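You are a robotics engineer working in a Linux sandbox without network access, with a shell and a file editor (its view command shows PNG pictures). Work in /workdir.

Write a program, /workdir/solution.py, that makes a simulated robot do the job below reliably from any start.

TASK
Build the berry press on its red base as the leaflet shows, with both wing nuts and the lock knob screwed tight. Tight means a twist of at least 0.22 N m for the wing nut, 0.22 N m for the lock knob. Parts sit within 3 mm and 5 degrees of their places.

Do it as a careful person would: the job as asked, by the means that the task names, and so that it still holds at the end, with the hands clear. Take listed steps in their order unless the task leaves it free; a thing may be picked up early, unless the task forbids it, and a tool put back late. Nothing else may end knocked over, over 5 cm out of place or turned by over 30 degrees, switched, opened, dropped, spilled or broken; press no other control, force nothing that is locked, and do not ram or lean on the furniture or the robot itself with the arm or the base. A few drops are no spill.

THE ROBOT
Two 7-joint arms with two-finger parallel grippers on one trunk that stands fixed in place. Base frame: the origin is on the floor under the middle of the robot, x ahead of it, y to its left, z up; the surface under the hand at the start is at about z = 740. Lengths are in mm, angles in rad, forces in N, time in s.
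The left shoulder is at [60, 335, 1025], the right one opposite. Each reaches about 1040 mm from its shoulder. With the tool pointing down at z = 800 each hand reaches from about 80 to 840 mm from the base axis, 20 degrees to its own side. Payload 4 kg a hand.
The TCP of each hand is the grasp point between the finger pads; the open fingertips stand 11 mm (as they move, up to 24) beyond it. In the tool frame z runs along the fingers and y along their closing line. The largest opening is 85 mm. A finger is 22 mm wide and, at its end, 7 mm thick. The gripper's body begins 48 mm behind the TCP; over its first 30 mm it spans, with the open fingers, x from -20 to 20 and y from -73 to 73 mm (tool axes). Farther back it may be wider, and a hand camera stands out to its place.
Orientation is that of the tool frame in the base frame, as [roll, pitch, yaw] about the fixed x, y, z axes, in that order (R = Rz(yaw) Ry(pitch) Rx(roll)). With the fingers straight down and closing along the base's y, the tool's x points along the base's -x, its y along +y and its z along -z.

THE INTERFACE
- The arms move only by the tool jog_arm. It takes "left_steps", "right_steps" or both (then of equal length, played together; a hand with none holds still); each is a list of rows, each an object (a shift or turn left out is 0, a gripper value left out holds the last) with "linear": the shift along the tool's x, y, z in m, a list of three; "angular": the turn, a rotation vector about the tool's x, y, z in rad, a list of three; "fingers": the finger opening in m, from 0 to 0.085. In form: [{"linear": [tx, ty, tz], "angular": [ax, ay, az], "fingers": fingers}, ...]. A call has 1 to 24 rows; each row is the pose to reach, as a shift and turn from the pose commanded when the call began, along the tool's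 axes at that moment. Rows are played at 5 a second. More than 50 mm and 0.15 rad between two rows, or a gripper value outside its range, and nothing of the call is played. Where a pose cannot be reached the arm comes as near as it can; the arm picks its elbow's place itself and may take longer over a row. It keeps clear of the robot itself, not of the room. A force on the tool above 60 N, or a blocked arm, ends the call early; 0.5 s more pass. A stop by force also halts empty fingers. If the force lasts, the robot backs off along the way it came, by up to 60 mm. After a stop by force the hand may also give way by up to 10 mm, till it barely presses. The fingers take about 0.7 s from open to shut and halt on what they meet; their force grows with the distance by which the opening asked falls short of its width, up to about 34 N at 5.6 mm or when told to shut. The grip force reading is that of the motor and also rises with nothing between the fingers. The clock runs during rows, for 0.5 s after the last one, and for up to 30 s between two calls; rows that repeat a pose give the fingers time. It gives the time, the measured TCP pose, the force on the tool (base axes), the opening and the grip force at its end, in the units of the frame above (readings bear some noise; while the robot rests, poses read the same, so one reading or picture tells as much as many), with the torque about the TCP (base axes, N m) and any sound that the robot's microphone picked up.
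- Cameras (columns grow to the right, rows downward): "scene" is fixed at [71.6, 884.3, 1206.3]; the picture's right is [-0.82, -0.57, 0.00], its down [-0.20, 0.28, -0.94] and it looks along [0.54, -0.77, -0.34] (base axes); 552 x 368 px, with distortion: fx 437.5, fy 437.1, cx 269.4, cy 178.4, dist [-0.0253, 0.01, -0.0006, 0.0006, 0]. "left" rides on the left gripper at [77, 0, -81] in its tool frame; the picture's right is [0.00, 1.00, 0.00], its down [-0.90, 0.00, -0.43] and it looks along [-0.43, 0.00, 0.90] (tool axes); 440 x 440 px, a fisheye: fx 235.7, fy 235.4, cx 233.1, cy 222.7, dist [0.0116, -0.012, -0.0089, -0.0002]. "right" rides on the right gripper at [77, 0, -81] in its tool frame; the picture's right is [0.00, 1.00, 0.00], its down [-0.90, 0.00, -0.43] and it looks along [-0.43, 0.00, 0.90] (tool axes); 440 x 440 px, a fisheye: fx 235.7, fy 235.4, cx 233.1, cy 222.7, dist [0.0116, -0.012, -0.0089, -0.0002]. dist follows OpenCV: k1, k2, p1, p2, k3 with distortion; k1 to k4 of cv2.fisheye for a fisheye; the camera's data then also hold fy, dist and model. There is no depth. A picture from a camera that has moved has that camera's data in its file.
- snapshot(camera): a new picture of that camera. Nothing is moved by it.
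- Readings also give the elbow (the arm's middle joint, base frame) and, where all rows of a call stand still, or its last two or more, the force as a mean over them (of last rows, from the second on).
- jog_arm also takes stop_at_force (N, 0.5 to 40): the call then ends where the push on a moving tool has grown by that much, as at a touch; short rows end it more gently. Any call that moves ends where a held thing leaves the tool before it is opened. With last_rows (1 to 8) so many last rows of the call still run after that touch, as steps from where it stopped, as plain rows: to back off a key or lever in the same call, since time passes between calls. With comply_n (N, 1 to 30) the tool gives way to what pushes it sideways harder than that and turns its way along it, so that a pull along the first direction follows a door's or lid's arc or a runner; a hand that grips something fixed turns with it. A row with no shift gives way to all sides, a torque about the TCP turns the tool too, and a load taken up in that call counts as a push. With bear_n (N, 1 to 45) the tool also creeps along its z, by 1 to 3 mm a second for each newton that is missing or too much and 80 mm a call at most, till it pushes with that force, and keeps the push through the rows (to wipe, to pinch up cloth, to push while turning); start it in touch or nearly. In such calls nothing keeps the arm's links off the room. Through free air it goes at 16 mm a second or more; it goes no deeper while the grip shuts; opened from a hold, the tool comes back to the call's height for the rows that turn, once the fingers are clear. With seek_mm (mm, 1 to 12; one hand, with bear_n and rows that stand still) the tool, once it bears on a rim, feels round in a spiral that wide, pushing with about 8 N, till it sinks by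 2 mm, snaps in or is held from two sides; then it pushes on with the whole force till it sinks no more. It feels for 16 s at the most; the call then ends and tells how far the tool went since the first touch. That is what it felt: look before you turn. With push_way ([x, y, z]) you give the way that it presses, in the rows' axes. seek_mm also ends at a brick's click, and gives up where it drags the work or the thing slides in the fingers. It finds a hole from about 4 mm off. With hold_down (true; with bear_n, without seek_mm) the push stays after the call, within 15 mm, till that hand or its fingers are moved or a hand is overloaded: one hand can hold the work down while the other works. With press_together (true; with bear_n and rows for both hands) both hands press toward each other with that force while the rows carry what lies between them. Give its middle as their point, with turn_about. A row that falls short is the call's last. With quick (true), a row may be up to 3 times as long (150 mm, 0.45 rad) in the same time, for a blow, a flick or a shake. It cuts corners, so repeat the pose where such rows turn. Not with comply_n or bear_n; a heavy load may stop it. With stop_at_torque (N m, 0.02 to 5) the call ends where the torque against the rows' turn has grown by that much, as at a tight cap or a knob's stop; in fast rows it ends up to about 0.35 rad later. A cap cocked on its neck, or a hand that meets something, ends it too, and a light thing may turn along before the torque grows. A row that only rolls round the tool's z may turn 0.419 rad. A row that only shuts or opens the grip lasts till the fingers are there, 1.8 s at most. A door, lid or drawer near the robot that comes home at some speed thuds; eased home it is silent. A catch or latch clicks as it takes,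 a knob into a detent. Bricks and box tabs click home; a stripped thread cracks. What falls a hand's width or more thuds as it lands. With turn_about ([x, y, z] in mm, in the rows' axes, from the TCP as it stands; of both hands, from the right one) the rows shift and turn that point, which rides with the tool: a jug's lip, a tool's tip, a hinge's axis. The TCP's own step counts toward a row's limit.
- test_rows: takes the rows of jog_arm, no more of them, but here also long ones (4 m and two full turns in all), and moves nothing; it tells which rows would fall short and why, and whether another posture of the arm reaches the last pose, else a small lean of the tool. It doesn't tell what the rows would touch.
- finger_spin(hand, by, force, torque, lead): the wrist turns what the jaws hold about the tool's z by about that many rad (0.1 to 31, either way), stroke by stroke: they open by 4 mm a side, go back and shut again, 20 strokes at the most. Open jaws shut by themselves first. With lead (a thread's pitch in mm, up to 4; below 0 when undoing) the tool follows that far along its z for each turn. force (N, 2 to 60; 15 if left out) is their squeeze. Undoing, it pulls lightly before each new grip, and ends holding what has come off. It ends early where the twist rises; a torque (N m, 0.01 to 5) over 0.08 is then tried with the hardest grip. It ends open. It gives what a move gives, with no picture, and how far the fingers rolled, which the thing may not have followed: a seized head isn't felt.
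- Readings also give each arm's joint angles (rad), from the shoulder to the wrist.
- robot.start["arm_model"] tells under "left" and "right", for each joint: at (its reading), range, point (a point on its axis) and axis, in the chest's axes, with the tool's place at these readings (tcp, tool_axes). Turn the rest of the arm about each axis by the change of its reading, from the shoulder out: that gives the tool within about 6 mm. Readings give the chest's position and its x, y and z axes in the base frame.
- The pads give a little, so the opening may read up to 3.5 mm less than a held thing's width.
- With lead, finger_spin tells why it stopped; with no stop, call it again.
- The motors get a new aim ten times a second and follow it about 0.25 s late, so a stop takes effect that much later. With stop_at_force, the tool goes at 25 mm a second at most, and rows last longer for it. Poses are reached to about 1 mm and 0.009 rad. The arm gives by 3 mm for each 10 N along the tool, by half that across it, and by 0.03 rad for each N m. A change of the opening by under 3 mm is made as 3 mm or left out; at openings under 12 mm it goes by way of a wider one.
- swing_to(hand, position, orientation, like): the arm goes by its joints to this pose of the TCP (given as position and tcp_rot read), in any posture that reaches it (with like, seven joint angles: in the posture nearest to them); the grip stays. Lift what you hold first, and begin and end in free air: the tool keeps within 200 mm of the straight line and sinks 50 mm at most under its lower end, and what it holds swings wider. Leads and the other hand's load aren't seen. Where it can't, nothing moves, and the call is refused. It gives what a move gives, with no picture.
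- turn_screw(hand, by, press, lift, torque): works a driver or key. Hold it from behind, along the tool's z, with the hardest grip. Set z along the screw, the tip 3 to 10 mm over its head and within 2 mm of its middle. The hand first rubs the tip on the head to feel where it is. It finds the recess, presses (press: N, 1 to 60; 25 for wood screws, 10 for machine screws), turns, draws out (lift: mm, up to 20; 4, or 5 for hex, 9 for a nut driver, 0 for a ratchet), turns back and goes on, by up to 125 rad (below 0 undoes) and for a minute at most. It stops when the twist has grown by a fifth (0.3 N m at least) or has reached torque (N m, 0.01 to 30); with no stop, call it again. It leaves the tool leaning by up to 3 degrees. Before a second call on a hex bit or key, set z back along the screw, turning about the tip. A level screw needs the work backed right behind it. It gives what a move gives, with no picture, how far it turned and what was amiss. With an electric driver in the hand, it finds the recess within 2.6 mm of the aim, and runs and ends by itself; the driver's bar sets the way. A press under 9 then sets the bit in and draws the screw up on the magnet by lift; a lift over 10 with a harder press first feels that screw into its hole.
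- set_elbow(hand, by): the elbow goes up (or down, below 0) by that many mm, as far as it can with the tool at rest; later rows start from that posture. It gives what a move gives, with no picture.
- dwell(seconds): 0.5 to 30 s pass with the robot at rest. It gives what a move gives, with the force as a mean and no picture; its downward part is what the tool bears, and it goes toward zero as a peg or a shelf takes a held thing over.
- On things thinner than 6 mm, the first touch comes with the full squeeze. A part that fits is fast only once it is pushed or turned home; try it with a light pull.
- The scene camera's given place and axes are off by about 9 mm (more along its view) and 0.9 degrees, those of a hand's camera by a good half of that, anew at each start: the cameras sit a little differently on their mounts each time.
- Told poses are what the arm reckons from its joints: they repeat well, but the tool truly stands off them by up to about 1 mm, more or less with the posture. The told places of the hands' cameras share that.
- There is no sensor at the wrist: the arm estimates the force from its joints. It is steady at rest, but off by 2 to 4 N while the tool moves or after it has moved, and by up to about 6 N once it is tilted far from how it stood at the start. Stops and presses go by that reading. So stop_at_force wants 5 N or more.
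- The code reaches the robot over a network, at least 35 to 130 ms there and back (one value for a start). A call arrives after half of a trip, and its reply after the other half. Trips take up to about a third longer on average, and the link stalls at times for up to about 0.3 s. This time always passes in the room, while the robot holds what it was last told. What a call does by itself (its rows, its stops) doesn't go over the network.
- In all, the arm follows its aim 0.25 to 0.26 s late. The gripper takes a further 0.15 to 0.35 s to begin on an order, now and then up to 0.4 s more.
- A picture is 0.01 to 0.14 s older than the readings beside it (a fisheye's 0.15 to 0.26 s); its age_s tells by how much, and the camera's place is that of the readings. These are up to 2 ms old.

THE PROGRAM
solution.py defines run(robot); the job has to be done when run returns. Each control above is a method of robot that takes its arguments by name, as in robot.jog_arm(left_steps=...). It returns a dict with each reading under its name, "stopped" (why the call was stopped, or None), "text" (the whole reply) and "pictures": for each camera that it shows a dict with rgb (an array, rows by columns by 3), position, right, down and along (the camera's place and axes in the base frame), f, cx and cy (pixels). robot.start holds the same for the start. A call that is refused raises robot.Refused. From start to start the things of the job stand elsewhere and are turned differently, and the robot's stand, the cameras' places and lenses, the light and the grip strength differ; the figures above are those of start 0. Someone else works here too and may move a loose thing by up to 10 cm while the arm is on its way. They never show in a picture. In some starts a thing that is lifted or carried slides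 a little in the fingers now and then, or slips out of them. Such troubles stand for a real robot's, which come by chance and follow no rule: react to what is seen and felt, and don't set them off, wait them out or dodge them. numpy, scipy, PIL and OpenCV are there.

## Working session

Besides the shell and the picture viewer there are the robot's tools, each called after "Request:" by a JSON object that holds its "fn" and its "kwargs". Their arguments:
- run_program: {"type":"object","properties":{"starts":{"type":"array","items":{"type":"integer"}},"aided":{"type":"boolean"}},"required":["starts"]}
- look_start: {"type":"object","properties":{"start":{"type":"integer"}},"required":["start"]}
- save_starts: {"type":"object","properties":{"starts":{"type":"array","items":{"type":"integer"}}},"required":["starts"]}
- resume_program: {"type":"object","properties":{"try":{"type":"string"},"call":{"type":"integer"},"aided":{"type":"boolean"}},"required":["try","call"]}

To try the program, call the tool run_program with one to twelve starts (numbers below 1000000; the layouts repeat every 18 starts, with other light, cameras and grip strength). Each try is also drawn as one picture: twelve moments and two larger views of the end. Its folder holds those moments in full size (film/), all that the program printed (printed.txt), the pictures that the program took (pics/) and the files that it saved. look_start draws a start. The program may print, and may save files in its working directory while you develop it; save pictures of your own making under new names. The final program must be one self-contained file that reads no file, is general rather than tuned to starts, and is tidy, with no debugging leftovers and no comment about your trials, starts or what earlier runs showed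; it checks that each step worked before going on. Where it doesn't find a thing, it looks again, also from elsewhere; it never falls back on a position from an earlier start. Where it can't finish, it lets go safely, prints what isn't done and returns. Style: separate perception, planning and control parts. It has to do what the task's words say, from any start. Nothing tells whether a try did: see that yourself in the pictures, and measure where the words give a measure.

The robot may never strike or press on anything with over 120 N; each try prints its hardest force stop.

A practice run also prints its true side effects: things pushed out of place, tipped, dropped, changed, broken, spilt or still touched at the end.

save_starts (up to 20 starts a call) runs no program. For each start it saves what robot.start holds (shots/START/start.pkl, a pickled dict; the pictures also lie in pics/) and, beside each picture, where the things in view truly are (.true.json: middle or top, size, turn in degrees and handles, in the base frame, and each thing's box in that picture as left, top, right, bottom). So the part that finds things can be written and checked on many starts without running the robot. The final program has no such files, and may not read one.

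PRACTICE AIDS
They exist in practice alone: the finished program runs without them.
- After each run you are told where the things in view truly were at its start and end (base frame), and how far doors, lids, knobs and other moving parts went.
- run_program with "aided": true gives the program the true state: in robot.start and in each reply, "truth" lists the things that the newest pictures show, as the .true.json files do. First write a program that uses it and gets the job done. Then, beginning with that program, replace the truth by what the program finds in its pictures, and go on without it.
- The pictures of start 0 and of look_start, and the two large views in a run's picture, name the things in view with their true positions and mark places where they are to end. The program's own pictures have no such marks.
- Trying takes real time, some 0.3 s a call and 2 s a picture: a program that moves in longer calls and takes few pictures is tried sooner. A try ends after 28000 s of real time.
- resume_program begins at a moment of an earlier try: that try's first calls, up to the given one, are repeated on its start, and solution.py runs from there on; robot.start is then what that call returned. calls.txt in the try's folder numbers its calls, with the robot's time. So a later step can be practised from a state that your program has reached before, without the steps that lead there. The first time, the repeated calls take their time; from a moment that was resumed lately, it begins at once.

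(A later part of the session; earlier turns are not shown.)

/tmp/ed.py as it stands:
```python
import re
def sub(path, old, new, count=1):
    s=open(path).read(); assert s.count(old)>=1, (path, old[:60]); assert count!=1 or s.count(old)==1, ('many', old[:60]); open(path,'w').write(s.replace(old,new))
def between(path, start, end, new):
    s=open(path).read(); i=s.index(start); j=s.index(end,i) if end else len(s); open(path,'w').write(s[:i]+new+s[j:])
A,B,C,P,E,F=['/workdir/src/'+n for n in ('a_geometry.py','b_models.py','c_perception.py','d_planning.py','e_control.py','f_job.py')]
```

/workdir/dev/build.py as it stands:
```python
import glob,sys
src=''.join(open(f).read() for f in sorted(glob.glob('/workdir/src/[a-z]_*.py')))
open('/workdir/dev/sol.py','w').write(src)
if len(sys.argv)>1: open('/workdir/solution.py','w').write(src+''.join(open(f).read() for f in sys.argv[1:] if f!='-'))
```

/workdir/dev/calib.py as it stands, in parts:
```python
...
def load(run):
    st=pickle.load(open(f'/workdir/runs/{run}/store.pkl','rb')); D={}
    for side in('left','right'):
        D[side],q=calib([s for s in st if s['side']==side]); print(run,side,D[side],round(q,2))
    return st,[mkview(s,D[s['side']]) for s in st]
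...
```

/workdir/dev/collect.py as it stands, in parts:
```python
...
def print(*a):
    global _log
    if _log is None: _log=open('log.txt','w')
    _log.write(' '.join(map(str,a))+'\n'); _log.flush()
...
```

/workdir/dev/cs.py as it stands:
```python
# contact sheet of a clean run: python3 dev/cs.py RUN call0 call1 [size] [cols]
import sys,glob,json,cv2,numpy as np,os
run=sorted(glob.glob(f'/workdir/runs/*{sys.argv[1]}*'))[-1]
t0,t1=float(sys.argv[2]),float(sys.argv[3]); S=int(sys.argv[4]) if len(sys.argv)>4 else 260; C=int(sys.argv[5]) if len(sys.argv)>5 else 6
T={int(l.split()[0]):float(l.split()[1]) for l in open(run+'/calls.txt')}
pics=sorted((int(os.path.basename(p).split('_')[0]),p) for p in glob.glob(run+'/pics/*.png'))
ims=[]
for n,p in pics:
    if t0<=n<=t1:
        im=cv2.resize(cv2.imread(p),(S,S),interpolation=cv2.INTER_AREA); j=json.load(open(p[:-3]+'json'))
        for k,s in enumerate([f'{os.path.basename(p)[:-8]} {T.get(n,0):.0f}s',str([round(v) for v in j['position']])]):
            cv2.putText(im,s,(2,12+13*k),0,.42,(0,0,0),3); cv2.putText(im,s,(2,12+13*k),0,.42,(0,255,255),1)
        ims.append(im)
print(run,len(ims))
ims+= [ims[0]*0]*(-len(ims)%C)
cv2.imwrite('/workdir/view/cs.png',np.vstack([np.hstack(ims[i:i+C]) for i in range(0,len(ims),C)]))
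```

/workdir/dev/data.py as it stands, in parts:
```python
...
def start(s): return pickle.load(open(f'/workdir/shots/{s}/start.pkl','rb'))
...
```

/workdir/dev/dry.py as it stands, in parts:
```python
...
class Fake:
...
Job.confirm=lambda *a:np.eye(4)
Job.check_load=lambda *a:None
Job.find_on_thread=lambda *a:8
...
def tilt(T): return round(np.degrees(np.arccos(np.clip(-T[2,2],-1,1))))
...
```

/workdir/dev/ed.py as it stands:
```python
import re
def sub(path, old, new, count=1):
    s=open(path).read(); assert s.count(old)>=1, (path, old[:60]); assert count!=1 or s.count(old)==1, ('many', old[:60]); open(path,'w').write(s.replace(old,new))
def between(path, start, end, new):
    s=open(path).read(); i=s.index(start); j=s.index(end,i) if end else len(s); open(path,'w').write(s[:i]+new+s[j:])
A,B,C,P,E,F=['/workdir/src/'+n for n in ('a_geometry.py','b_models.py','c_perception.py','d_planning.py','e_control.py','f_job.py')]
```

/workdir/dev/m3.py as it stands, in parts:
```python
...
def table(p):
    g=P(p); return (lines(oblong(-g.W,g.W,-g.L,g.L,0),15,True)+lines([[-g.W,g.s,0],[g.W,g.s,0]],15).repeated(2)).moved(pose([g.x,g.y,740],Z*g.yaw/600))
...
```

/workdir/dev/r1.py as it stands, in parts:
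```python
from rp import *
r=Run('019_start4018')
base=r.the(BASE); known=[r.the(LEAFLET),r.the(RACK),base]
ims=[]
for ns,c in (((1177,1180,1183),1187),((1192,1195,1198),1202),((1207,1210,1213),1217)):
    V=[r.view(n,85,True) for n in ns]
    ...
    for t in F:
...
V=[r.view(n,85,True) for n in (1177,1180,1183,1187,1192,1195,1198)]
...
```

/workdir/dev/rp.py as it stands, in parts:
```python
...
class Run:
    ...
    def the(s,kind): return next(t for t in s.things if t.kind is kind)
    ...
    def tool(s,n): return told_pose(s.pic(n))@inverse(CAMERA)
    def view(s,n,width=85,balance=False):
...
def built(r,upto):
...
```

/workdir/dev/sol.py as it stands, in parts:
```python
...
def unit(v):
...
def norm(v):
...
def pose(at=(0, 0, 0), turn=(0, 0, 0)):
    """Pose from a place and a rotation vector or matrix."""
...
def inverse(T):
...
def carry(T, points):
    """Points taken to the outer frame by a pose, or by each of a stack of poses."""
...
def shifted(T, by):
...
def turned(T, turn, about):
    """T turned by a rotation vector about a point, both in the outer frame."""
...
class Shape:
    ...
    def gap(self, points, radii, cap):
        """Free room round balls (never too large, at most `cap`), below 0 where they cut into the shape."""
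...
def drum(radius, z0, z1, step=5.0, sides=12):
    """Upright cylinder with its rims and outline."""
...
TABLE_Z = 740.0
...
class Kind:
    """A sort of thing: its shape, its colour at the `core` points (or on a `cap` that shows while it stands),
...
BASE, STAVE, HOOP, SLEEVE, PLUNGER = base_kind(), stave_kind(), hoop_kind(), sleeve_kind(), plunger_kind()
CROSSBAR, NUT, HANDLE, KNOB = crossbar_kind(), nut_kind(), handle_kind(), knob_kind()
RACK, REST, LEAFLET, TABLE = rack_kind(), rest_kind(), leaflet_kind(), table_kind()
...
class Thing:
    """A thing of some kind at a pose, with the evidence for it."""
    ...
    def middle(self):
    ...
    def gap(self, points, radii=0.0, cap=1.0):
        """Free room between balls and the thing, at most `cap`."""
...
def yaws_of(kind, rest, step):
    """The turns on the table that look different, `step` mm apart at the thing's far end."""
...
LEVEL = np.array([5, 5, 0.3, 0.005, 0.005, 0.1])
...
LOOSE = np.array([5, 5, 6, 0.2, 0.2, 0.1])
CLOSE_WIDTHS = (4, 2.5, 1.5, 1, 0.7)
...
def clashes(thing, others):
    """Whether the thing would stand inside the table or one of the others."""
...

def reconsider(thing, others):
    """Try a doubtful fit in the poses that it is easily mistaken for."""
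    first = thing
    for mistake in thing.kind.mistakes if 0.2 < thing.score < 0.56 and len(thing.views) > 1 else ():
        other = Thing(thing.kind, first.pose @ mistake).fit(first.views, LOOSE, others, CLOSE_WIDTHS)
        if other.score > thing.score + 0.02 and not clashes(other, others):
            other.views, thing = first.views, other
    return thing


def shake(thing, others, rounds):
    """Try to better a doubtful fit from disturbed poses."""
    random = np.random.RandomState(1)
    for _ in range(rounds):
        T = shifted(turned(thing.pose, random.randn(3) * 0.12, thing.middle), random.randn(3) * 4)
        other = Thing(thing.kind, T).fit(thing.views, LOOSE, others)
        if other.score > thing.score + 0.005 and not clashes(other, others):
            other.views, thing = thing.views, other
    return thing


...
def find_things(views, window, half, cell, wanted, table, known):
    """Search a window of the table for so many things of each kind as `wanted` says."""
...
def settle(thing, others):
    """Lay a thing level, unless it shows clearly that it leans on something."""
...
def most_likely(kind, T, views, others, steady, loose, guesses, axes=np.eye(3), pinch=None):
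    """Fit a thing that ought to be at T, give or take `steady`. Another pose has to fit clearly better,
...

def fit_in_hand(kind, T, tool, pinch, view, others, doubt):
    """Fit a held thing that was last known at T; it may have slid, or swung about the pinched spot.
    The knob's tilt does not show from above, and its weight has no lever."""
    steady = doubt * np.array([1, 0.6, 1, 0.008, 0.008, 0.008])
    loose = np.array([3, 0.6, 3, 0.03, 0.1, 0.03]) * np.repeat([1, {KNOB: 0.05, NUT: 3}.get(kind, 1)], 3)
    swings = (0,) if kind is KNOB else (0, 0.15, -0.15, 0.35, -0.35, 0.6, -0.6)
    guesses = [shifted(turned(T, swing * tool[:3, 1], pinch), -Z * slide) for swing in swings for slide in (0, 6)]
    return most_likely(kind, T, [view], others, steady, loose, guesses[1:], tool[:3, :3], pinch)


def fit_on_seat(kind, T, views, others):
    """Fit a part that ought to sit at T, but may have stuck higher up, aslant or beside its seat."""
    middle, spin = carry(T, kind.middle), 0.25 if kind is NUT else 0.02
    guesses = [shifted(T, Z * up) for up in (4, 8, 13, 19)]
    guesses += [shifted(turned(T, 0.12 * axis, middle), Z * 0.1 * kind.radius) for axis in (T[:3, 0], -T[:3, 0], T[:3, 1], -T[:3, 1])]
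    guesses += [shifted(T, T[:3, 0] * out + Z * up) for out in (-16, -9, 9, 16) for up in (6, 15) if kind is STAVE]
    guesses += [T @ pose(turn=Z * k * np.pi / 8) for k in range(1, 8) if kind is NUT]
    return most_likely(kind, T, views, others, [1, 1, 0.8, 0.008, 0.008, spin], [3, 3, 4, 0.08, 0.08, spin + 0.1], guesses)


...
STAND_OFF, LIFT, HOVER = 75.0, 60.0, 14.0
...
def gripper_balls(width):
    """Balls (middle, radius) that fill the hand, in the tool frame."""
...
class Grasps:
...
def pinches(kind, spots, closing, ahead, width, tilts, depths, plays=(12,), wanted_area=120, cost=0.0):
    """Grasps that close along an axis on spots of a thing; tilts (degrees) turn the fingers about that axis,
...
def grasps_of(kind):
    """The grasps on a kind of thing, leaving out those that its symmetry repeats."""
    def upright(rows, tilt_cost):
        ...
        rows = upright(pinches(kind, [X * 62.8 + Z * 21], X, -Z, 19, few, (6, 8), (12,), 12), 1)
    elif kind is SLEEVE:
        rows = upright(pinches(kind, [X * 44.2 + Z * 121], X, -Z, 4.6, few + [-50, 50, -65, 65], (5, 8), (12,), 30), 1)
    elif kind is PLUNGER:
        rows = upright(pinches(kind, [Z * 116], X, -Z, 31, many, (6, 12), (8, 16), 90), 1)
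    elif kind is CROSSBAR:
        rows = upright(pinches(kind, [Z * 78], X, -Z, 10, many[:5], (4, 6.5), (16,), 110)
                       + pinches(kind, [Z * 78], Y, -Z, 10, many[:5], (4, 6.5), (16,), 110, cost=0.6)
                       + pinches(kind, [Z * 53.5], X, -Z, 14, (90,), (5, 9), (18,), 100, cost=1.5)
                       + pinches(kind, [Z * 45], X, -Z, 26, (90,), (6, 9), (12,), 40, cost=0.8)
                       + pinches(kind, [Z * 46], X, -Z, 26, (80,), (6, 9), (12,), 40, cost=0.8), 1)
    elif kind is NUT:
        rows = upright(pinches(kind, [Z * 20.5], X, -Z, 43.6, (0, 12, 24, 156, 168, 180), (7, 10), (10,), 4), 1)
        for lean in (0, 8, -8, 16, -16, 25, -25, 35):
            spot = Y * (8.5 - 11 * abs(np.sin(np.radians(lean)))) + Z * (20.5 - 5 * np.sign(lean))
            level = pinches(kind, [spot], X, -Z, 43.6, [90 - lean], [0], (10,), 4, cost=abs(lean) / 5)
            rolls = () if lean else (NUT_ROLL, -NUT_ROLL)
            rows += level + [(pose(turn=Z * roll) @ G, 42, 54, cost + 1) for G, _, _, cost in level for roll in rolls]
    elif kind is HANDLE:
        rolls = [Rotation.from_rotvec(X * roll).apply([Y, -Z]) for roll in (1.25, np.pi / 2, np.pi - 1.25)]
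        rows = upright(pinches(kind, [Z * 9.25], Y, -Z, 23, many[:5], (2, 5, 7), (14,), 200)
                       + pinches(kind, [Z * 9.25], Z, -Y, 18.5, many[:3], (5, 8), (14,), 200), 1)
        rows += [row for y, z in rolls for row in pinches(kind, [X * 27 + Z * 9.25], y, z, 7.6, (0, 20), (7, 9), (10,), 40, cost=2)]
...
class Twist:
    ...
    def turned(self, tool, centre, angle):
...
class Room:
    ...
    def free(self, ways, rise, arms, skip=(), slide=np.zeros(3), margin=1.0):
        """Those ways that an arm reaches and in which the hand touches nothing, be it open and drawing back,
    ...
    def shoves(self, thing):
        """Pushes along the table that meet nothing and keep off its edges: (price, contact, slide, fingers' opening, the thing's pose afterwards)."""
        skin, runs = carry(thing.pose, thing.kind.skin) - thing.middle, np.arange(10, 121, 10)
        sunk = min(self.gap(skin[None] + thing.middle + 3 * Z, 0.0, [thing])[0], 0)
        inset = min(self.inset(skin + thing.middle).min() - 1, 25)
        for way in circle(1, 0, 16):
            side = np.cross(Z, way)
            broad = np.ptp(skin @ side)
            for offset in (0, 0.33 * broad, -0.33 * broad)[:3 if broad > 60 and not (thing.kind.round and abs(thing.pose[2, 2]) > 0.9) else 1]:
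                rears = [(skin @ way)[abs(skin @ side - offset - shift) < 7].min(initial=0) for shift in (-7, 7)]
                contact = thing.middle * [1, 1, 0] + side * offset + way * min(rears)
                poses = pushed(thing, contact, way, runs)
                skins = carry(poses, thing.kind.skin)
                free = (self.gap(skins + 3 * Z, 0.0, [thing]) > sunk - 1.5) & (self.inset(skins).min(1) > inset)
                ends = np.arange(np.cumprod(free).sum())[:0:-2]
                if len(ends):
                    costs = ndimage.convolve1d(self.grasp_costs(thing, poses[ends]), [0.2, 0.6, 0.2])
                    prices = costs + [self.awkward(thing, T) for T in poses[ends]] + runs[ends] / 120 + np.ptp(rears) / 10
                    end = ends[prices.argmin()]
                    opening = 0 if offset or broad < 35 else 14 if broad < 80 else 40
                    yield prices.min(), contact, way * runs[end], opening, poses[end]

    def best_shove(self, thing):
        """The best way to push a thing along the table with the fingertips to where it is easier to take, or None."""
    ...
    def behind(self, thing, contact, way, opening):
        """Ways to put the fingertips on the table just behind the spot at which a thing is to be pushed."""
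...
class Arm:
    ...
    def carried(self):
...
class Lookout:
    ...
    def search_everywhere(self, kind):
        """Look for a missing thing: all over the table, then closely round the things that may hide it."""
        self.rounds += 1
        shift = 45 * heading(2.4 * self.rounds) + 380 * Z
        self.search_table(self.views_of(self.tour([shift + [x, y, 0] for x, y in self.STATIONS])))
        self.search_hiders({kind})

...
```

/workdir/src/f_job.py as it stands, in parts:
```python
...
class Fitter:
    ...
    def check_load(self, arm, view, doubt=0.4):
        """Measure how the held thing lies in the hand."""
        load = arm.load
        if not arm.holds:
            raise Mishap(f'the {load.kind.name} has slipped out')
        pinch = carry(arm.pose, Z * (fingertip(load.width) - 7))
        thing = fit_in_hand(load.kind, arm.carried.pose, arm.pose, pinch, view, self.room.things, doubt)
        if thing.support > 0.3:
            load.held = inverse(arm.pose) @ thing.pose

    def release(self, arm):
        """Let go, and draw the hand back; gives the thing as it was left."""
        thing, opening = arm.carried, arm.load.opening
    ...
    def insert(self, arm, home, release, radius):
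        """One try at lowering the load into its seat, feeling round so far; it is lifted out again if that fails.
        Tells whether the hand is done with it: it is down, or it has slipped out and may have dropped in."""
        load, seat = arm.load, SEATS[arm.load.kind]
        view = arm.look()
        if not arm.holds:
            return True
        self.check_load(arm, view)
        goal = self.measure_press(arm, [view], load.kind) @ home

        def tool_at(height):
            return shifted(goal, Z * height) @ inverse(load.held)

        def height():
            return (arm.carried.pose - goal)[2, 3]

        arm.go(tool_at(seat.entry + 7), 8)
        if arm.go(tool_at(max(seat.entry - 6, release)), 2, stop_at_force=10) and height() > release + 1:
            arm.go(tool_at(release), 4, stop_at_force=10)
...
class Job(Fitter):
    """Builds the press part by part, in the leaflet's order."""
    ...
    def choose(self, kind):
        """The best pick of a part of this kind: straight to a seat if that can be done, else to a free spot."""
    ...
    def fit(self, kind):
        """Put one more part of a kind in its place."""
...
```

```bash
cd /workdir; python3 - <<'E'
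import sys; sys.path.insert(0,'dev')
from ed import *
between(C,"def reconsider(","def shake(",'''def reconsider(thing, others):
    """Try a doubtful fit in the poses that it is easily mistaken for; a small thing in all the ways it can lie."""
    kind, views = thing.kind, thing.views
    guesses = [(thing.pose @ mistake, LOOSE) for mistake in kind.mistakes]
    guesses += [(pose([*thing.middle[:2], TABLE_Z], Z * yaw) @ rest, LEVEL)
                for rest in kind.rests if kind.radius < 30 for yaw in yaws_of(kind, rest, 14)]
    for T, spread in guesses if 0.2 < thing.score < 0.56 and len(views) > 1 else ():
        other = Thing(kind, T).fit(views, spread, others, CLOSE_WIDTHS)
        if other.score > max(thing.score + 0.02, 0.4 * (spread is LEVEL)) and not clashes(other, others):
            other.views, thing = views, other
    return thing


''')
between(C,"def fit_in_hand(","def fit_on_seat(",'''def fit_in_hand(kind, T, tool, pinch, view, others, doubt):
    """Fit a held thing that was last known at T; it may have slid, or swung about the pinched spot, far if nothing nearer fits.
    The knob's tilt does not show from above, and its weight has no lever."""
    steady = doubt * np.array([1, 0.6, 1, 0.008, 0.008, 0.008])
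    loose = np.array([3, 0.6, 3, 0.03, 0.1, 0.03]) * np.repeat([1, {KNOB: 0.05, NUT: 3}.get(kind, 1)], 3)
    for swings in ([0],) if kind is KNOB else ([0, 0.15, -0.15, 0.35, -0.35, 0.6, -0.6], [0, *np.linspace(-1.7, 1.7, 28)]):
        guesses = [shifted(turned(T, swing * tool[:3, 1], pinch), -Z * slide) for swing in swings for slide in (0, 6)]
        thing = most_likely(kind, T, [view], others, steady, loose, guesses[1:], tool[:3, :3], pinch)
        if thing.support > 0.47:
            break
    return thing


''')
sub(P,'''                       + pinches(kind, [Z * 53.5], X, -Z, 14, (90,), (5, 9), (18,), 100, cost=1.5)
                       + pinches(kind, [Z * 45], X, -Z, 26, (90,), (6, 9), (12,), 40, cost=0.8)
                       + pinches(kind, [Z * 46], X, -Z, 26, (80,), (6, 9), (12,), 40, cost=0.8), 1)
''','''                       + pinches(kind, [Z * 83.5], X, -Z, 10, (90,), (10,), (20,), 110, cost=0.8)
                       + pinches(kind, [Z * 85.5], X, -Z, 10, (75,), (9,), (20,), 110, cost=0.8), 1)
''')
sub(F,'''        """Measure how the held thing lies in the hand."""''','''        """Measure how the held thing lies in the hand; tells whether that showed."""''')
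sub(F,'''            load.held = inverse(arm.pose) @ thing.pose

''','''            load.held = inverse(arm.pose) @ thing.pose
        return thing.support > 0.3

''')
sub(F,'''        self.check_load(arm, view)
        foot = carry(arm.carried.pose, load.kind.corners)
        foot = foot[foot[:, 2] < foot[:, 2].min() + 3.5].mean(0)
        if height() < release + 2 and''','''        shown = self.check_load(arm, view)
        foot = carry(arm.carried.pose, load.kind.corners)
        foot = foot[foot[:, 2] < foot[:, 2].min() + 3.5].mean(0)
        if shown and height() < release + 2 and''')
sub(E,'''        self.rounds += 1
        shift =''','''        self.rounds += 1
        self.doubted = self.doubted if self.rounds % 2 else []
        shift =''')
E
cd dev; sed -i 's/^Job.check_load=lambda \*a:None/Job.check_load=lambda *a:True/' dry.py; python3 build.py; python3 - <<'E'
from rp import *
g=grasps_of(CROSSBAR)
for T,w,c in zip(g.poses,g.widths,g.costs):
    if -T[2,2]<.5: 
        b=gripper_balls(10); print(T[:3,3].round(1),T[:3,2].round(2),w,round(c,2),'closed gap to collar', Thing(Kind('c',drum(11,66,70,3),None,[0,0,0]),np.eye(4)).gap(carry(T,b[:,:3]),b[:,3],9).min().round(1))
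print(NUT.radius,KNOB.radius,[len(yaws_of(k,r,14)) for k in (NUT,KNOB) for r in k.rests])
E
time python3 r1.py
```

```text
[  0.  -14.5  83.5] [ 0.  1. -0.] 10 2.37 closed gap to collar 2.5
[  0.  -14.5  83.5] [ 0.  1. -0.] 10 2.37 closed gap to collar 2.5
[  0.  -15.   89.5] [ 0.    0.97 -0.26] 10 2.13 closed gap to collar 2.5
[  0.  -15.   89.5] [ 0.    0.97 -0.26] 10 2.13 closed gap to collar 2.5
23.442109546711023 17.73365444571423 [11, 11, 11, 5, 5, 1, 1, 8]
(1177, 1180, 1183) [506.17  46.43 753.11] [-0.2  -0.88  0.44] sup 0.7 0.88 0.6406885603719606
  confirm [505.9   46.73 752.94] [-0.19 -0.88  0.44] 0.7549150121653324 0.75 1.0 0.622804876037111
(1192, 1195, 1198) [505.95  46.58 753.31] [-0.19 -0.88  0.44] sup 0.7 0.87 0.6343471235487151
  confirm [506.33  46.9  752.94] [-0.21 -0.88  0.44] 0.7598003396155071 0.765799 1.0 0.6352381190240857
(1207, 1210, 1213) [506.2   46.71 753.4 ] [-0.2  -0.88  0.44] sup 0.7 0.66 0.5288447887737532
  confirm [505.99  45.91 752.94] [-0.22 -0.87  0.44] 0.6940165579959741 0.99616945 1.0 0.6921556396601782
[505.98  46.55 753.46] [-0.2  -0.87  0.46] 1.0974349411919455 0.6989859020949127 0.86498684 740.5470002962608
[505.99  46.57 753.45] [-0.2  -0.87  0.46] 1.0976413757823724 0.6996490179593278 0.8528102 740.5449135378867
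[505.97  46.57 753.46] [-0.2  -0.87  0.46] 1.0960795907797136 0.6953215785758142 0.858395 740.5574101407393
[505.98  46.57 753.46] [-0.2  -0.87  0.45] 1.1005652936652723 0.6990057858824925 0.84168816 740.4383012715233
[505.97  46.54 753.46] [-0.2  -0.87  0.46] 1.0965024197538915 0.6991338673164554 0.83594066 740.3995952727515
real	0m9.678s
user	0m11.465s
sys	0m0.169s
```

```bash
cd /workdir/dev; cat r6.py | head -30; echo ----; cat r7.py | head -30; echo; cat r3.py | head -30; ls ../runs/019_start4017/film; ls ../runs/019_start4017/pics/*.png | tail -75 | xargs -n1 basename | tr '\n' ' '
```

```text
from r3 import *
cv2.setNumThreads(1)
cases=[('016_start2002',269,PLUNGER,[448,-459,781]),('016_start2006',278,PLUNGER,None),('016_start2008',116,PLUNGER,[537,-688,769]),('016_start2009',165,PLUNGER,[605,-701,752]),('016_start2011',141,PLUNGER,[722,-565,769]),
 ('016_start2002',513,CROSSBAR,[407,-287,761]),('016_start2009',421,CROSSBAR,[460,-403,756]),('016_start2010',411,STAVE,[866,273,792])]
for k in map(int,sys.argv[1:]):
    run,n,kind,at=cases[k]; st=state(run,n); known=[L for L in looks(run) if L['call']<=n][-1]['things']; views=pics(run,n,n+65,st); TB=st['tab']
    for name,V,win,half,cell in (('near',views[:3],pose([*at[:2],TABLE_Z]) if at else None,np.array([150,150]),2.),('all',views[3:13],TB.pose@pose([-70,0,0]),TABLE_HALF+[-45,25],3.)):
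        if win is None: continue
        t0=time.process_time(); F=find_things(V,win,half,cell,{kind:1},TB,known)
        print(k,run[-4:],kind.name,name,at and carry(inverse(TB.pose),at).round(),[f"{t.middle} su {t.support:.2f} sc {t.score:.2f} tilt {np.degrees(np.arccos(min(t.pose[2,2],1))):.0f} err {at and t.middle-at}" for t in F],f'{time.process_time()-t0:.1f}s')
----
from r3 import *
cv2.setNumThreads(1)
cases=[('016_start2002',269,PLUNGER,[448,-459,781],91),('016_start2008',116,PLUNGER,[537,-688,769],103),('016_start2009',165,PLUNGER,[605,-701,752],103),
 ('016_start2002',513,CROSSBAR,[407,-287,761],127),('016_start2009',421,CROSSBAR,[460,-403,756],88)]
ims=[]
for k in map(int,sys.argv[1:]):
    run,n,kind,at,tilt=cases[k]; at=np.array(at,float); st=state(run,n); known=[L for L in looks(run) if L['call']<=n][-1]['things']; views=pics(run,n,n+65,st)[:3]; TB=st['tab']
    R0=pose(turn=(Y if kind is PLUNGER else X)*np.radians(tilt)); fits=[]
    for yaw in np.arange(0,6.28,.2):
        T=pose(turn=Z*yaw)@R0; T=shifted(T,at-carry(T,kind.middle)); fits.append(Thing(kind,T).fit(views,LOOSE,known,CLOSE_WIDTHS))
    t=max(fits,key=lambda t:t.score); print(k,'truth fit',t.middle,f'su {t.support:.2f} sc {t.score:.2f} sh {t.shown:.2f}','plaus',plausible(kind,t.pose,TB,known),'clash',[o.kind.name for o in known if clashes(t,[o])])
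    ev=Evidence(views,pose([*at[:2],TABLE_Z]),np.array([150,150]),2.,TB,known); G=ev.search(kind,kind.rests+kind.leans,4)
    print('  guesses',[(round(norm(carry(T,kind.middle)-t.middle)),round(np.degrees(np.arccos(np.clip(T[:3,2]@t.pose[:3,2],-1,1))))) for T in G])
    ims+=[overlay(v,[t],at,260,330,known) for v in views]
sheet(ims,3,'a')

from lk import *
for run,a,b in (('014_start3016',537,600),('017_start3034',523,655),('018_start3074',542,585),('018_start3056',558,590),('018_start3070',538,565),('018_start3052',566,595)):
    print(run)
    for L in looks(run):
        if a<=L['call']<=b and L['load'] and L['load'][0]=='crossbar':
            G=inverse(L['load'][1]); t=true_of(L,CROSSBAR,L['tool'][:3,3])
            print('  ',L['call'],'pinch in bar',carry(G,Z*(fingertip(L['load'][2])-7)),'z',G[:3,2],'x',G[:3,0],'tilt',t and t['tilt'])
    rows=[l.split() for l in open(glob.glob(f'/workdir/runs/{run}')[0]+'/calls.log')]
    print('   widths',[(r[0],x) for r in rows if a<=int(r[0])<=b for x in r if x[0]=='w' and '/' in x and float(x[1:].split('/')[1])>15][:40])
00_0s.png
01_50s.png
02_114s.png
03_188s.png
04_317s.png
05_487s.png
06_673s.png
07_926s.png
08_1145s.png
09_1413s.png
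10_1654s.png
11_2002s.png
565_right.png 568_right.png 577_right.png 581_right.png 586_right.png 591_right.png 596_right.png 605_right.png 612_right.png 616_right.png 621_right.png 625_right.png 715_right.png 718_right.png 732_right.png 735_right.png 740_right.png 744_right.png 758_right.png 761_right.png 765_right.png 769_right.png 780_right.png 788_right.png 791_right.png 795_right.png 798_right.png 808_right.png 811_right.png 815_left.png 819_left.png 829_left.png 832_left.png 836_right.png 840_left.png 850_left.png 854_right.png 858_right.png 861_right.png 865_left.png 869_right.png 872_right.png 876_left.png 880_right.png 883_right.png 888_left.png 892_right.png 895_right.png 899_left.png 903_right.png 906_right.png 910_left.png 914_right.png 917_right.png 922_left.png 926_right.png 929_right.png 933_left.png 937_right.png 940_right.png 944_left.png 948_right.png 951_right.png 956_left.png 960_right.png 963_right.png 967_left.png 971_right.png 974_right.png 978_left.png 982_right.png 985_right.png 989_left.png 994_right.png 997_right.png 
```

```bash
cd /workdir; python3 dev/cs.py 019_start4017 780 880 330 5; cat runs/019_start4017/printed.txt
```

```text
/workdir/runs/019_start4017 22
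Stopped: a wing nut could not be fitted. Not done: 1 x wing nut, 1 x handle, 1 x lock knob
```

View /workdir/view/cs.png

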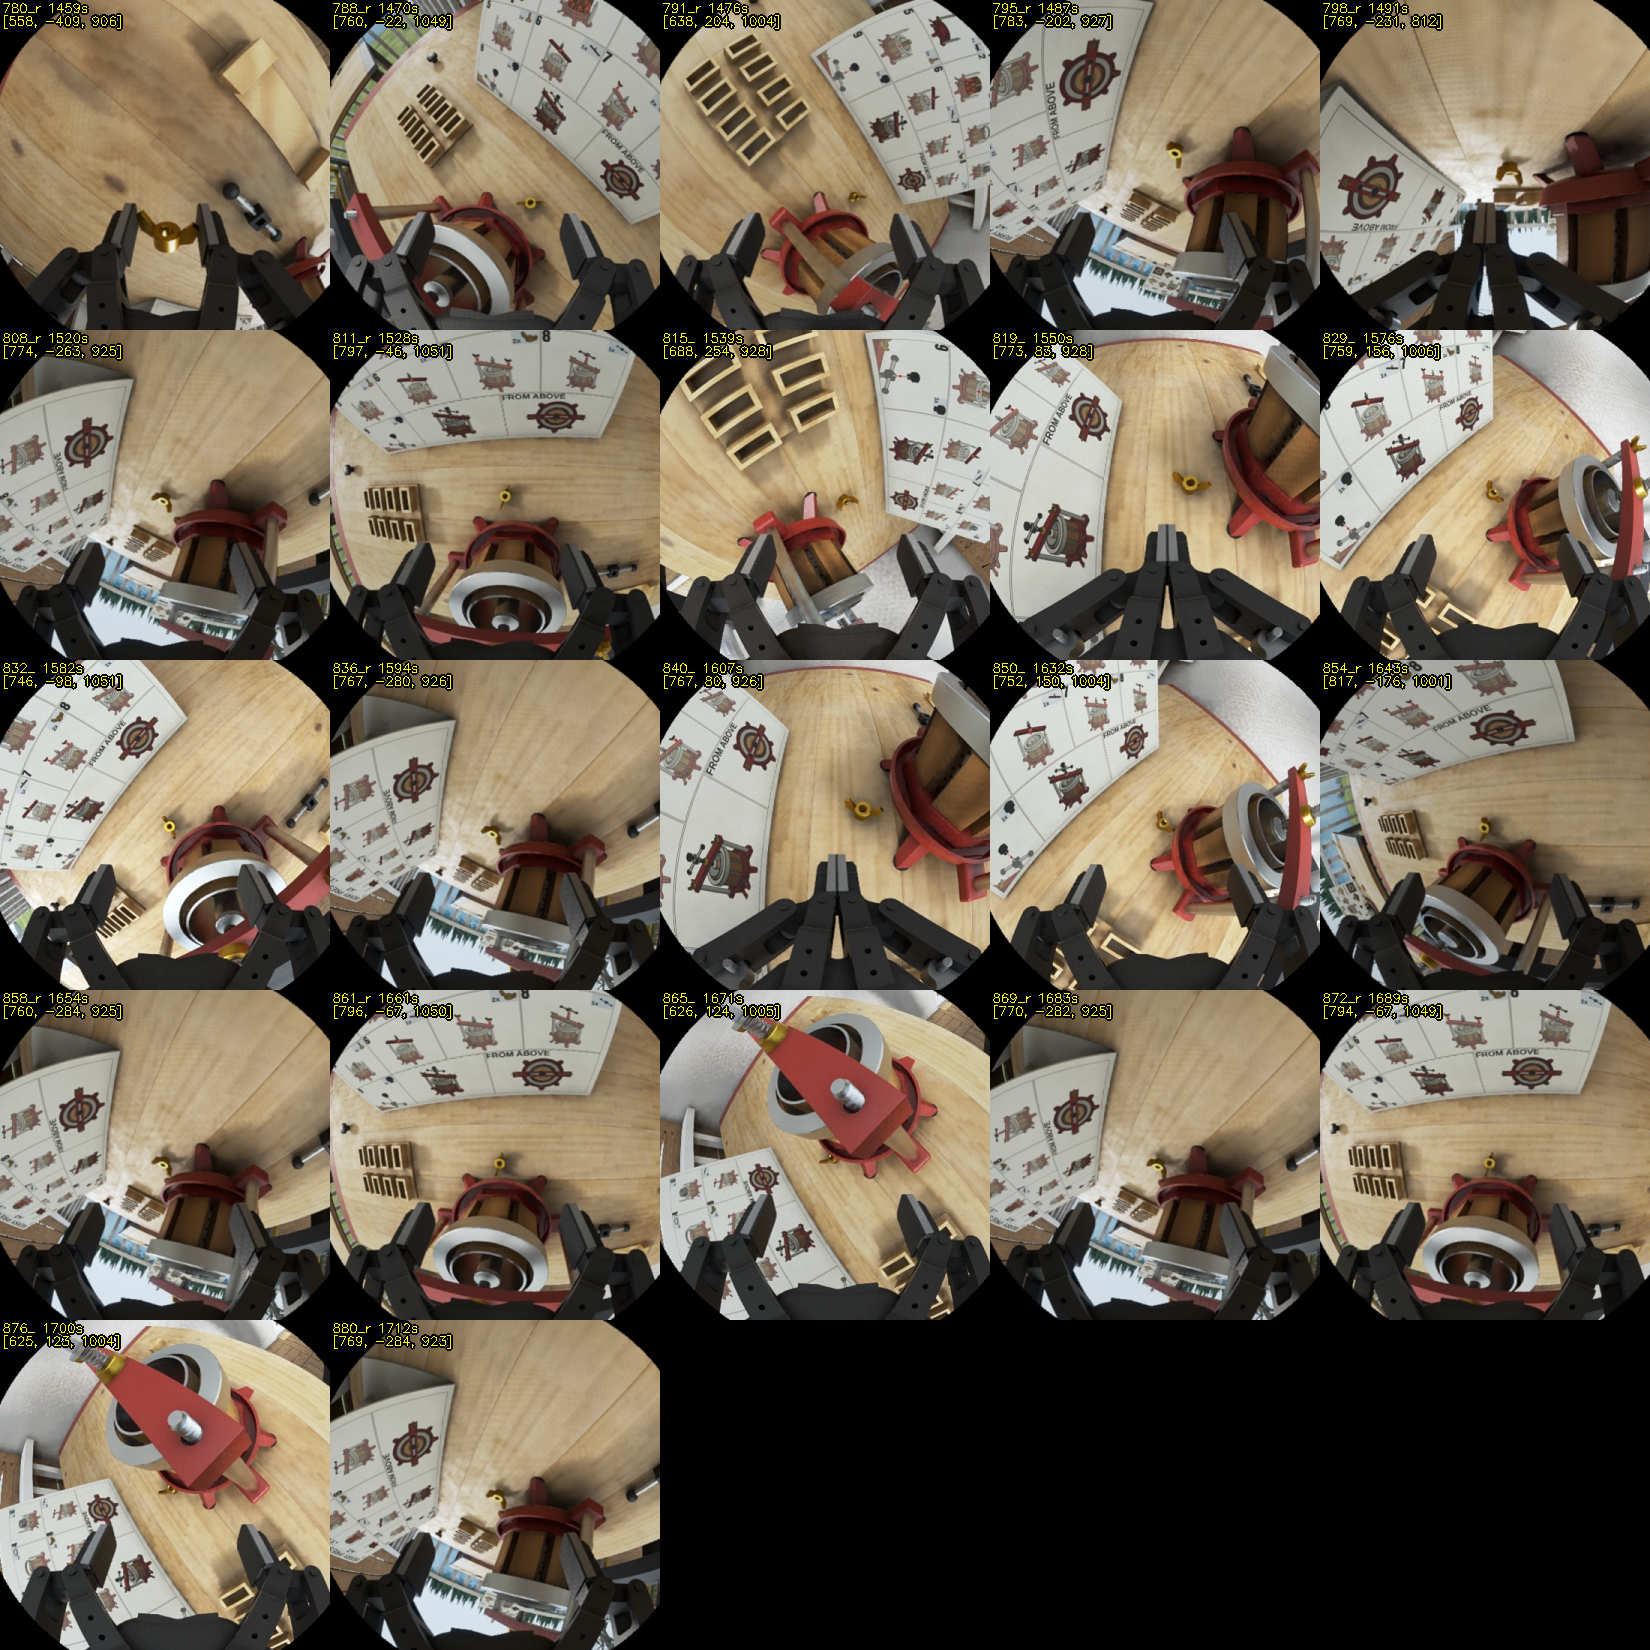

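```bash
cd /workdir; python3 - <<'E'
import sys; sys.path.insert(0,'dev')
from ed import *
sub(P,'''        rows = upright(pinches(kind, [Z * 20.5], X, -Z, 43.6, (0, 12, 24, 156, 168, 180), (7, 10), (10,), 4), 1)
''','''        rows = upright(pinches(kind, [Z * 20.5], X, -Z, 43.6, (0, 12, 24, 156, 168, 180), (7, 10), (10,), 4), 1)
        rows += pinches(kind, [Z * 6.5], Y, -Z, 18.4, (0, 20, 35, 145, 160, 180), (3,), (12,), 40, cost=5)
''')
E
cd dev; python3 build.py; cat > r8.py <<'E'
from rp import *
from dry import Fake
import dry
r=Run('019_start4017')
base=r.the(BASE); known=[r.the(LEAFLET),r.the(RACK),base,r.the(REST),r.the(HANDLE),r.the(KNOB)]; f=built(r,CROSSBAR)
g=grasps_of(NUT); print(len(g.poses),[(round(w,1),round(c,1)) for w,c in zip(g.widths,g.costs) if w<20])
for ns in ((788,791,795),(808,811,815),(850,854,858)):
    V=[r.view(n,85,True) for n in ns]
    t=find_things(V,pose([745,-20,740]),np.array([150,150]),2.0,{NUT:1},r.table,known+f)[0]; settle(t,known)
    print(t.middle,t.pose[:3,:3].round(2).tolist(),t.score, norm((t.middle-base.pose[:3,3])[:2]))
    J=Job(Fake(start(3))); J.log=J.room.log=[]; dry.CUR[0]=J; J.room.table.pose=r.table.pose; J.room.things=known+f+[t]; J.fitted.extend(f)
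    p=J.choose(NUT); print(' pick',p and (p.arm.side,dry.tilt(p.tool),p.width,p.cost,p.direct))
    s=J.room.best_shove(t); print(' shove',s and (s.arm.side,dry.tilt(s.tool),s.opening,s.cost,s.moves[-1][:3,3],s.tool[:3,3],s.tool[:3,1],s.tool[:3,2]))
    try: J.fit(NUT)
    except Stuck as e: print(e)
    print(' ',' '.join(J.log))
E
time python3 r8.py
```

```text
Traceback (most recent call last):
  File "/workdir/dev/r8.py", line 5, in <module>
    base=r.the(BASE); known=[r.the(LEAFLET),r.the(RACK),base,r.the(REST),r.the(HANDLE),r.the(KNOB)]; f=built(r,CROSSBAR)
                                                             ~~~~~^^^^^^
  File "/workdir/dev/rp.py", line 25, in the
    def the(s,kind): return next(t for t in s.things if t.kind is kind)
                            ~~~~^^^^^^^^^^^^^^^^^^^^^^^^^^^^^^^^^^^^^^^
StopIteration

real	0m0.739s
user	0m0.829s
sys	0m0.087s
```

```bash
cd /workdir/dev; sed -i 's/known=\[r.the(LEAFLET),r.the(RACK),base,r.the(REST),r.the(HANDLE),r.the(KNOB)\]/known=[t for t in r.things if t.kind in (LEAFLET,RACK,BASE,REST,HANDLE,KNOB)]/' r8.py; time python3 r8.py
```

```text
56 [(np.float64(18.4), np.float64(5.1)), (np.float64(18.4), np.float64(5.1)), (np.float64(18.4), np.float64(5.1)), (np.float64(18.4), np.float64(5.1)), (np.float64(18.4), np.float64(5.1)), (np.float64(18.4), np.float64(5.1)), (np.float64(18.4), np.float64(5.1)), (np.float64(18.4), np.float64(5.1)), (np.float64(18.4), np.float64(5.1)), (np.float64(18.4), np.float64(5.1)), (np.float64(18.4), np.float64(5.1)), (np.float64(18.4), np.float64(5.1))]
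[744.19 -19.63 752.25] [[-0.77, -0.64, 0.0], [0.64, -0.77, 0.0], [0.0, 0.0, 1.0]] 0.6666991266324928 119.59059867631878
 pick None
 shove ('left', 49, np.int64(14), np.float64(19.458428681604953), array([-25.87, -10.72,   0.  ]), array([770.21,   9.54, 766.92]), array([-1.,  0.,  0.]), array([-0.  , -0.75, -0.66]))
a wing nut is nowhere to be seen
  SHOVE nut[744. -20.][-26. -11.]t49
[743.82 -14.28 752.25] [[-0.94, -0.33, -0.0], [0.33, -0.94, -0.0], [0.0, -0.0, 1.0]] 0.6243579619116002 119.79602689362952
 pick None
 shove ('left', 49, np.int64(0), np.float64(19.888301912134004), array([-25.87, -10.72,   0.  ]), array([771.87,  15.53, 766.75]), array([-1.,  0.,  0.]), array([-0.  , -0.75, -0.66]))
a wing nut is nowhere to be seen
  SHOVE nut[744. -14.][-26. -11.]t49
[726.81 -25.73 752.25] [[-0.97, -0.25, -0.0], [0.25, -0.97, -0.0], [-0.0, -0.0, 1.0]] 0.6216335640716586 101.87191166170439
 pick None
 shove None
a wing nut is nowhere to be seen
  
real	2m16.865s
user	2m16.675s
sys	0m0.173s
```

```bash
cd /workdir; python3 - <<'E'
import sys; sys.path.insert(0,'dev')
from ed import *
sub(P,'''                    end = ends[prices.argmin()]
                    opening = 0 if offset or broad < 35 else 14 if broad < 80 else 40
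                    yield prices.min(), contact, way * runs[end], opening, poses[end]
''','''                    opening = 0 if offset or broad < 35 else 14 if broad < 80 else 40
                    yield from ((price, contact, way * runs[end], opening, poses[end]) for price, end in zip(prices, ends))
''')
E
cd dev; python3 build.py; cat > r9.py <<'E'
from rp import *
from dry import Fake
import dry
r=Run('019_start4017')
base=r.the(BASE); known=[t for t in r.things if t.kind in (LEAFLET,RACK,BASE,REST,HANDLE,KNOB)]; f=built(r,CROSSBAR)
print(base.pose.round(2), r.the(LEAFLET).pose[:3,3])
for at,yaw in (([744.2,-19.6],-.69),([726.8,-25.7],.25)):
    t=Thing(NUT,pose([*at,740],Z*yaw))
    J=Job(Fake(start(3))); J.log=J.room.log=[]; dry.CUR[0]=J; J.room.table.pose=r.table.pose; J.room.things=known+f+[t]; J.fitted.extend(f)
    t0=time.process_time(); S=sorted(J.room.shoves(t),key=lambda s:s[0]); print(len(S),time.process_time()-t0)
    for price,contact,slide,opening,end in S:
        sl=slide+8*unit(slide); B=J.room.behind(t,contact,unit(sl),opening); W=J.room.free(B,LIFT,J.arms,[t],sl)
        if W: print(round(price,1),slide[:2].round(),opening,len(B),len(W),round(W.cost[0],1),W.arm[0].side,dry.tilt(W.tool[0]))
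    print([(round(s[0],1),s[2][:2].round().tolist()) for s in S[:25]],time.process_time()-t0)
E
time python3 r9.py
```

```text
[[ -0.     1.    -0.   625.02]
 [ -1.    -0.     0.   -29.63]
 [  0.     0.     1.   740.  ]
 [  0.     0.     0.     1.  ]] [841.15  31.06 724.84]
77 1.4097143049999998
7.5 [ 42. -42.] 0 92 1 3.2 left 49
7.9 [ 31. -74.] 0 92 1 2.5 left 49
12.1 [ 28. -28.] 0 92 1 2.9 left 49
13.9 [ 14. -14.] 0 92 1 3.1 left 49
14.5 [ 15. -37.] 0 92 3 1.8 left 49
14.9 [  8. -18.] 0 92 3 1.2 left 49
17.9 [-18.  -8.] 14 92 1 3.4 left 49
[(np.float64(5.0), [-0.0, -120.0]), (np.float64(6.1), [0.0, 120.0]), (np.float64(6.4), [57.0, -57.0]), (np.float64(6.4), [38.0, -92.0]), (np.float64(6.6), [46.0, -111.0]), (np.float64(7.0), [-0.0, -100.0]), (np.float64(7.5), [42.0, -42.0]), (np.float64(7.6), [0.0, 100.0]), (np.float64(7.7), [-46.0, 111.0]), (np.float64(7.9), [31.0, -74.0]), (np.float64(8.1), [38.0, 92.0]), (np.float64(8.1), [57.0, 57.0]), (np.float64(8.5), [46.0, 111.0]), (np.float64(8.7), [71.0, -71.0]), (np.float64(9.0), [31.0, 74.0]), (np.float64(9.1), [42.0, 42.0]), (np.float64(9.3), [0.0, 80.0]), (np.float64(10.1), [65.0, 27.0]), (np.float64(10.4), [60.0, 0.0]), (np.float64(10.5), [71.0, 71.0]), (np.float64(10.8), [65.0, -27.0]), (np.float64(12.1), [28.0, -28.0]), (np.float64(12.1), [23.0, 55.0]), (np.float64(12.3), [46.0, 19.0]), (np.float64(12.3), [28.0, 28.0])] 6.678000819999999
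78 1.2272259210000005
[(np.float64(4.8), [-0.0, -120.0]), (np.float64(4.8), [0.0, 120.0]), (np.float64(5.3), [0.0, 100.0]), (np.float64(5.5), [-0.0, -100.0]), (np.float64(5.9), [38.0, 92.0]), (np.float64(5.9), [31.0, 74.0]), (np.float64(6.1), [46.0, 111.0]), (np.float64(7.9), [0.0, 80.0]), (np.float64(8.0), [23.0, 55.0]), (np.float64(8.3), [-0.0, -80.0]), (np.float64(8.7), [42.0, 42.0]), (np.float64(8.8), [71.0, -71.0]), (np.float64(8.8), [46.0, -111.0]), (np.float64(8.9), [57.0, 57.0]), (np.float64(9.1), [85.0, -85.0]), (np.float64(10.0), [57.0, -57.0]), (np.float64(10.8), [83.0, -34.0]), (np.float64(11.4), [65.0, -27.0]), (np.float64(11.5), [60.0, 0.0]), (np.float64(11.8), [55.0, 23.0]), (np.float64(11.9), [80.0, 0.0]), (np.float64(12.0), [38.0, -92.0]), (np.float64(12.0), [102.0, -42.0]), (np.float64(12.3), [74.0, 31.0]), (np.float64(12.4), [85.0, 85.0])] 6.447502803999999
real	0m15.676s
user	0m15.577s
sys	0m0.161s
```

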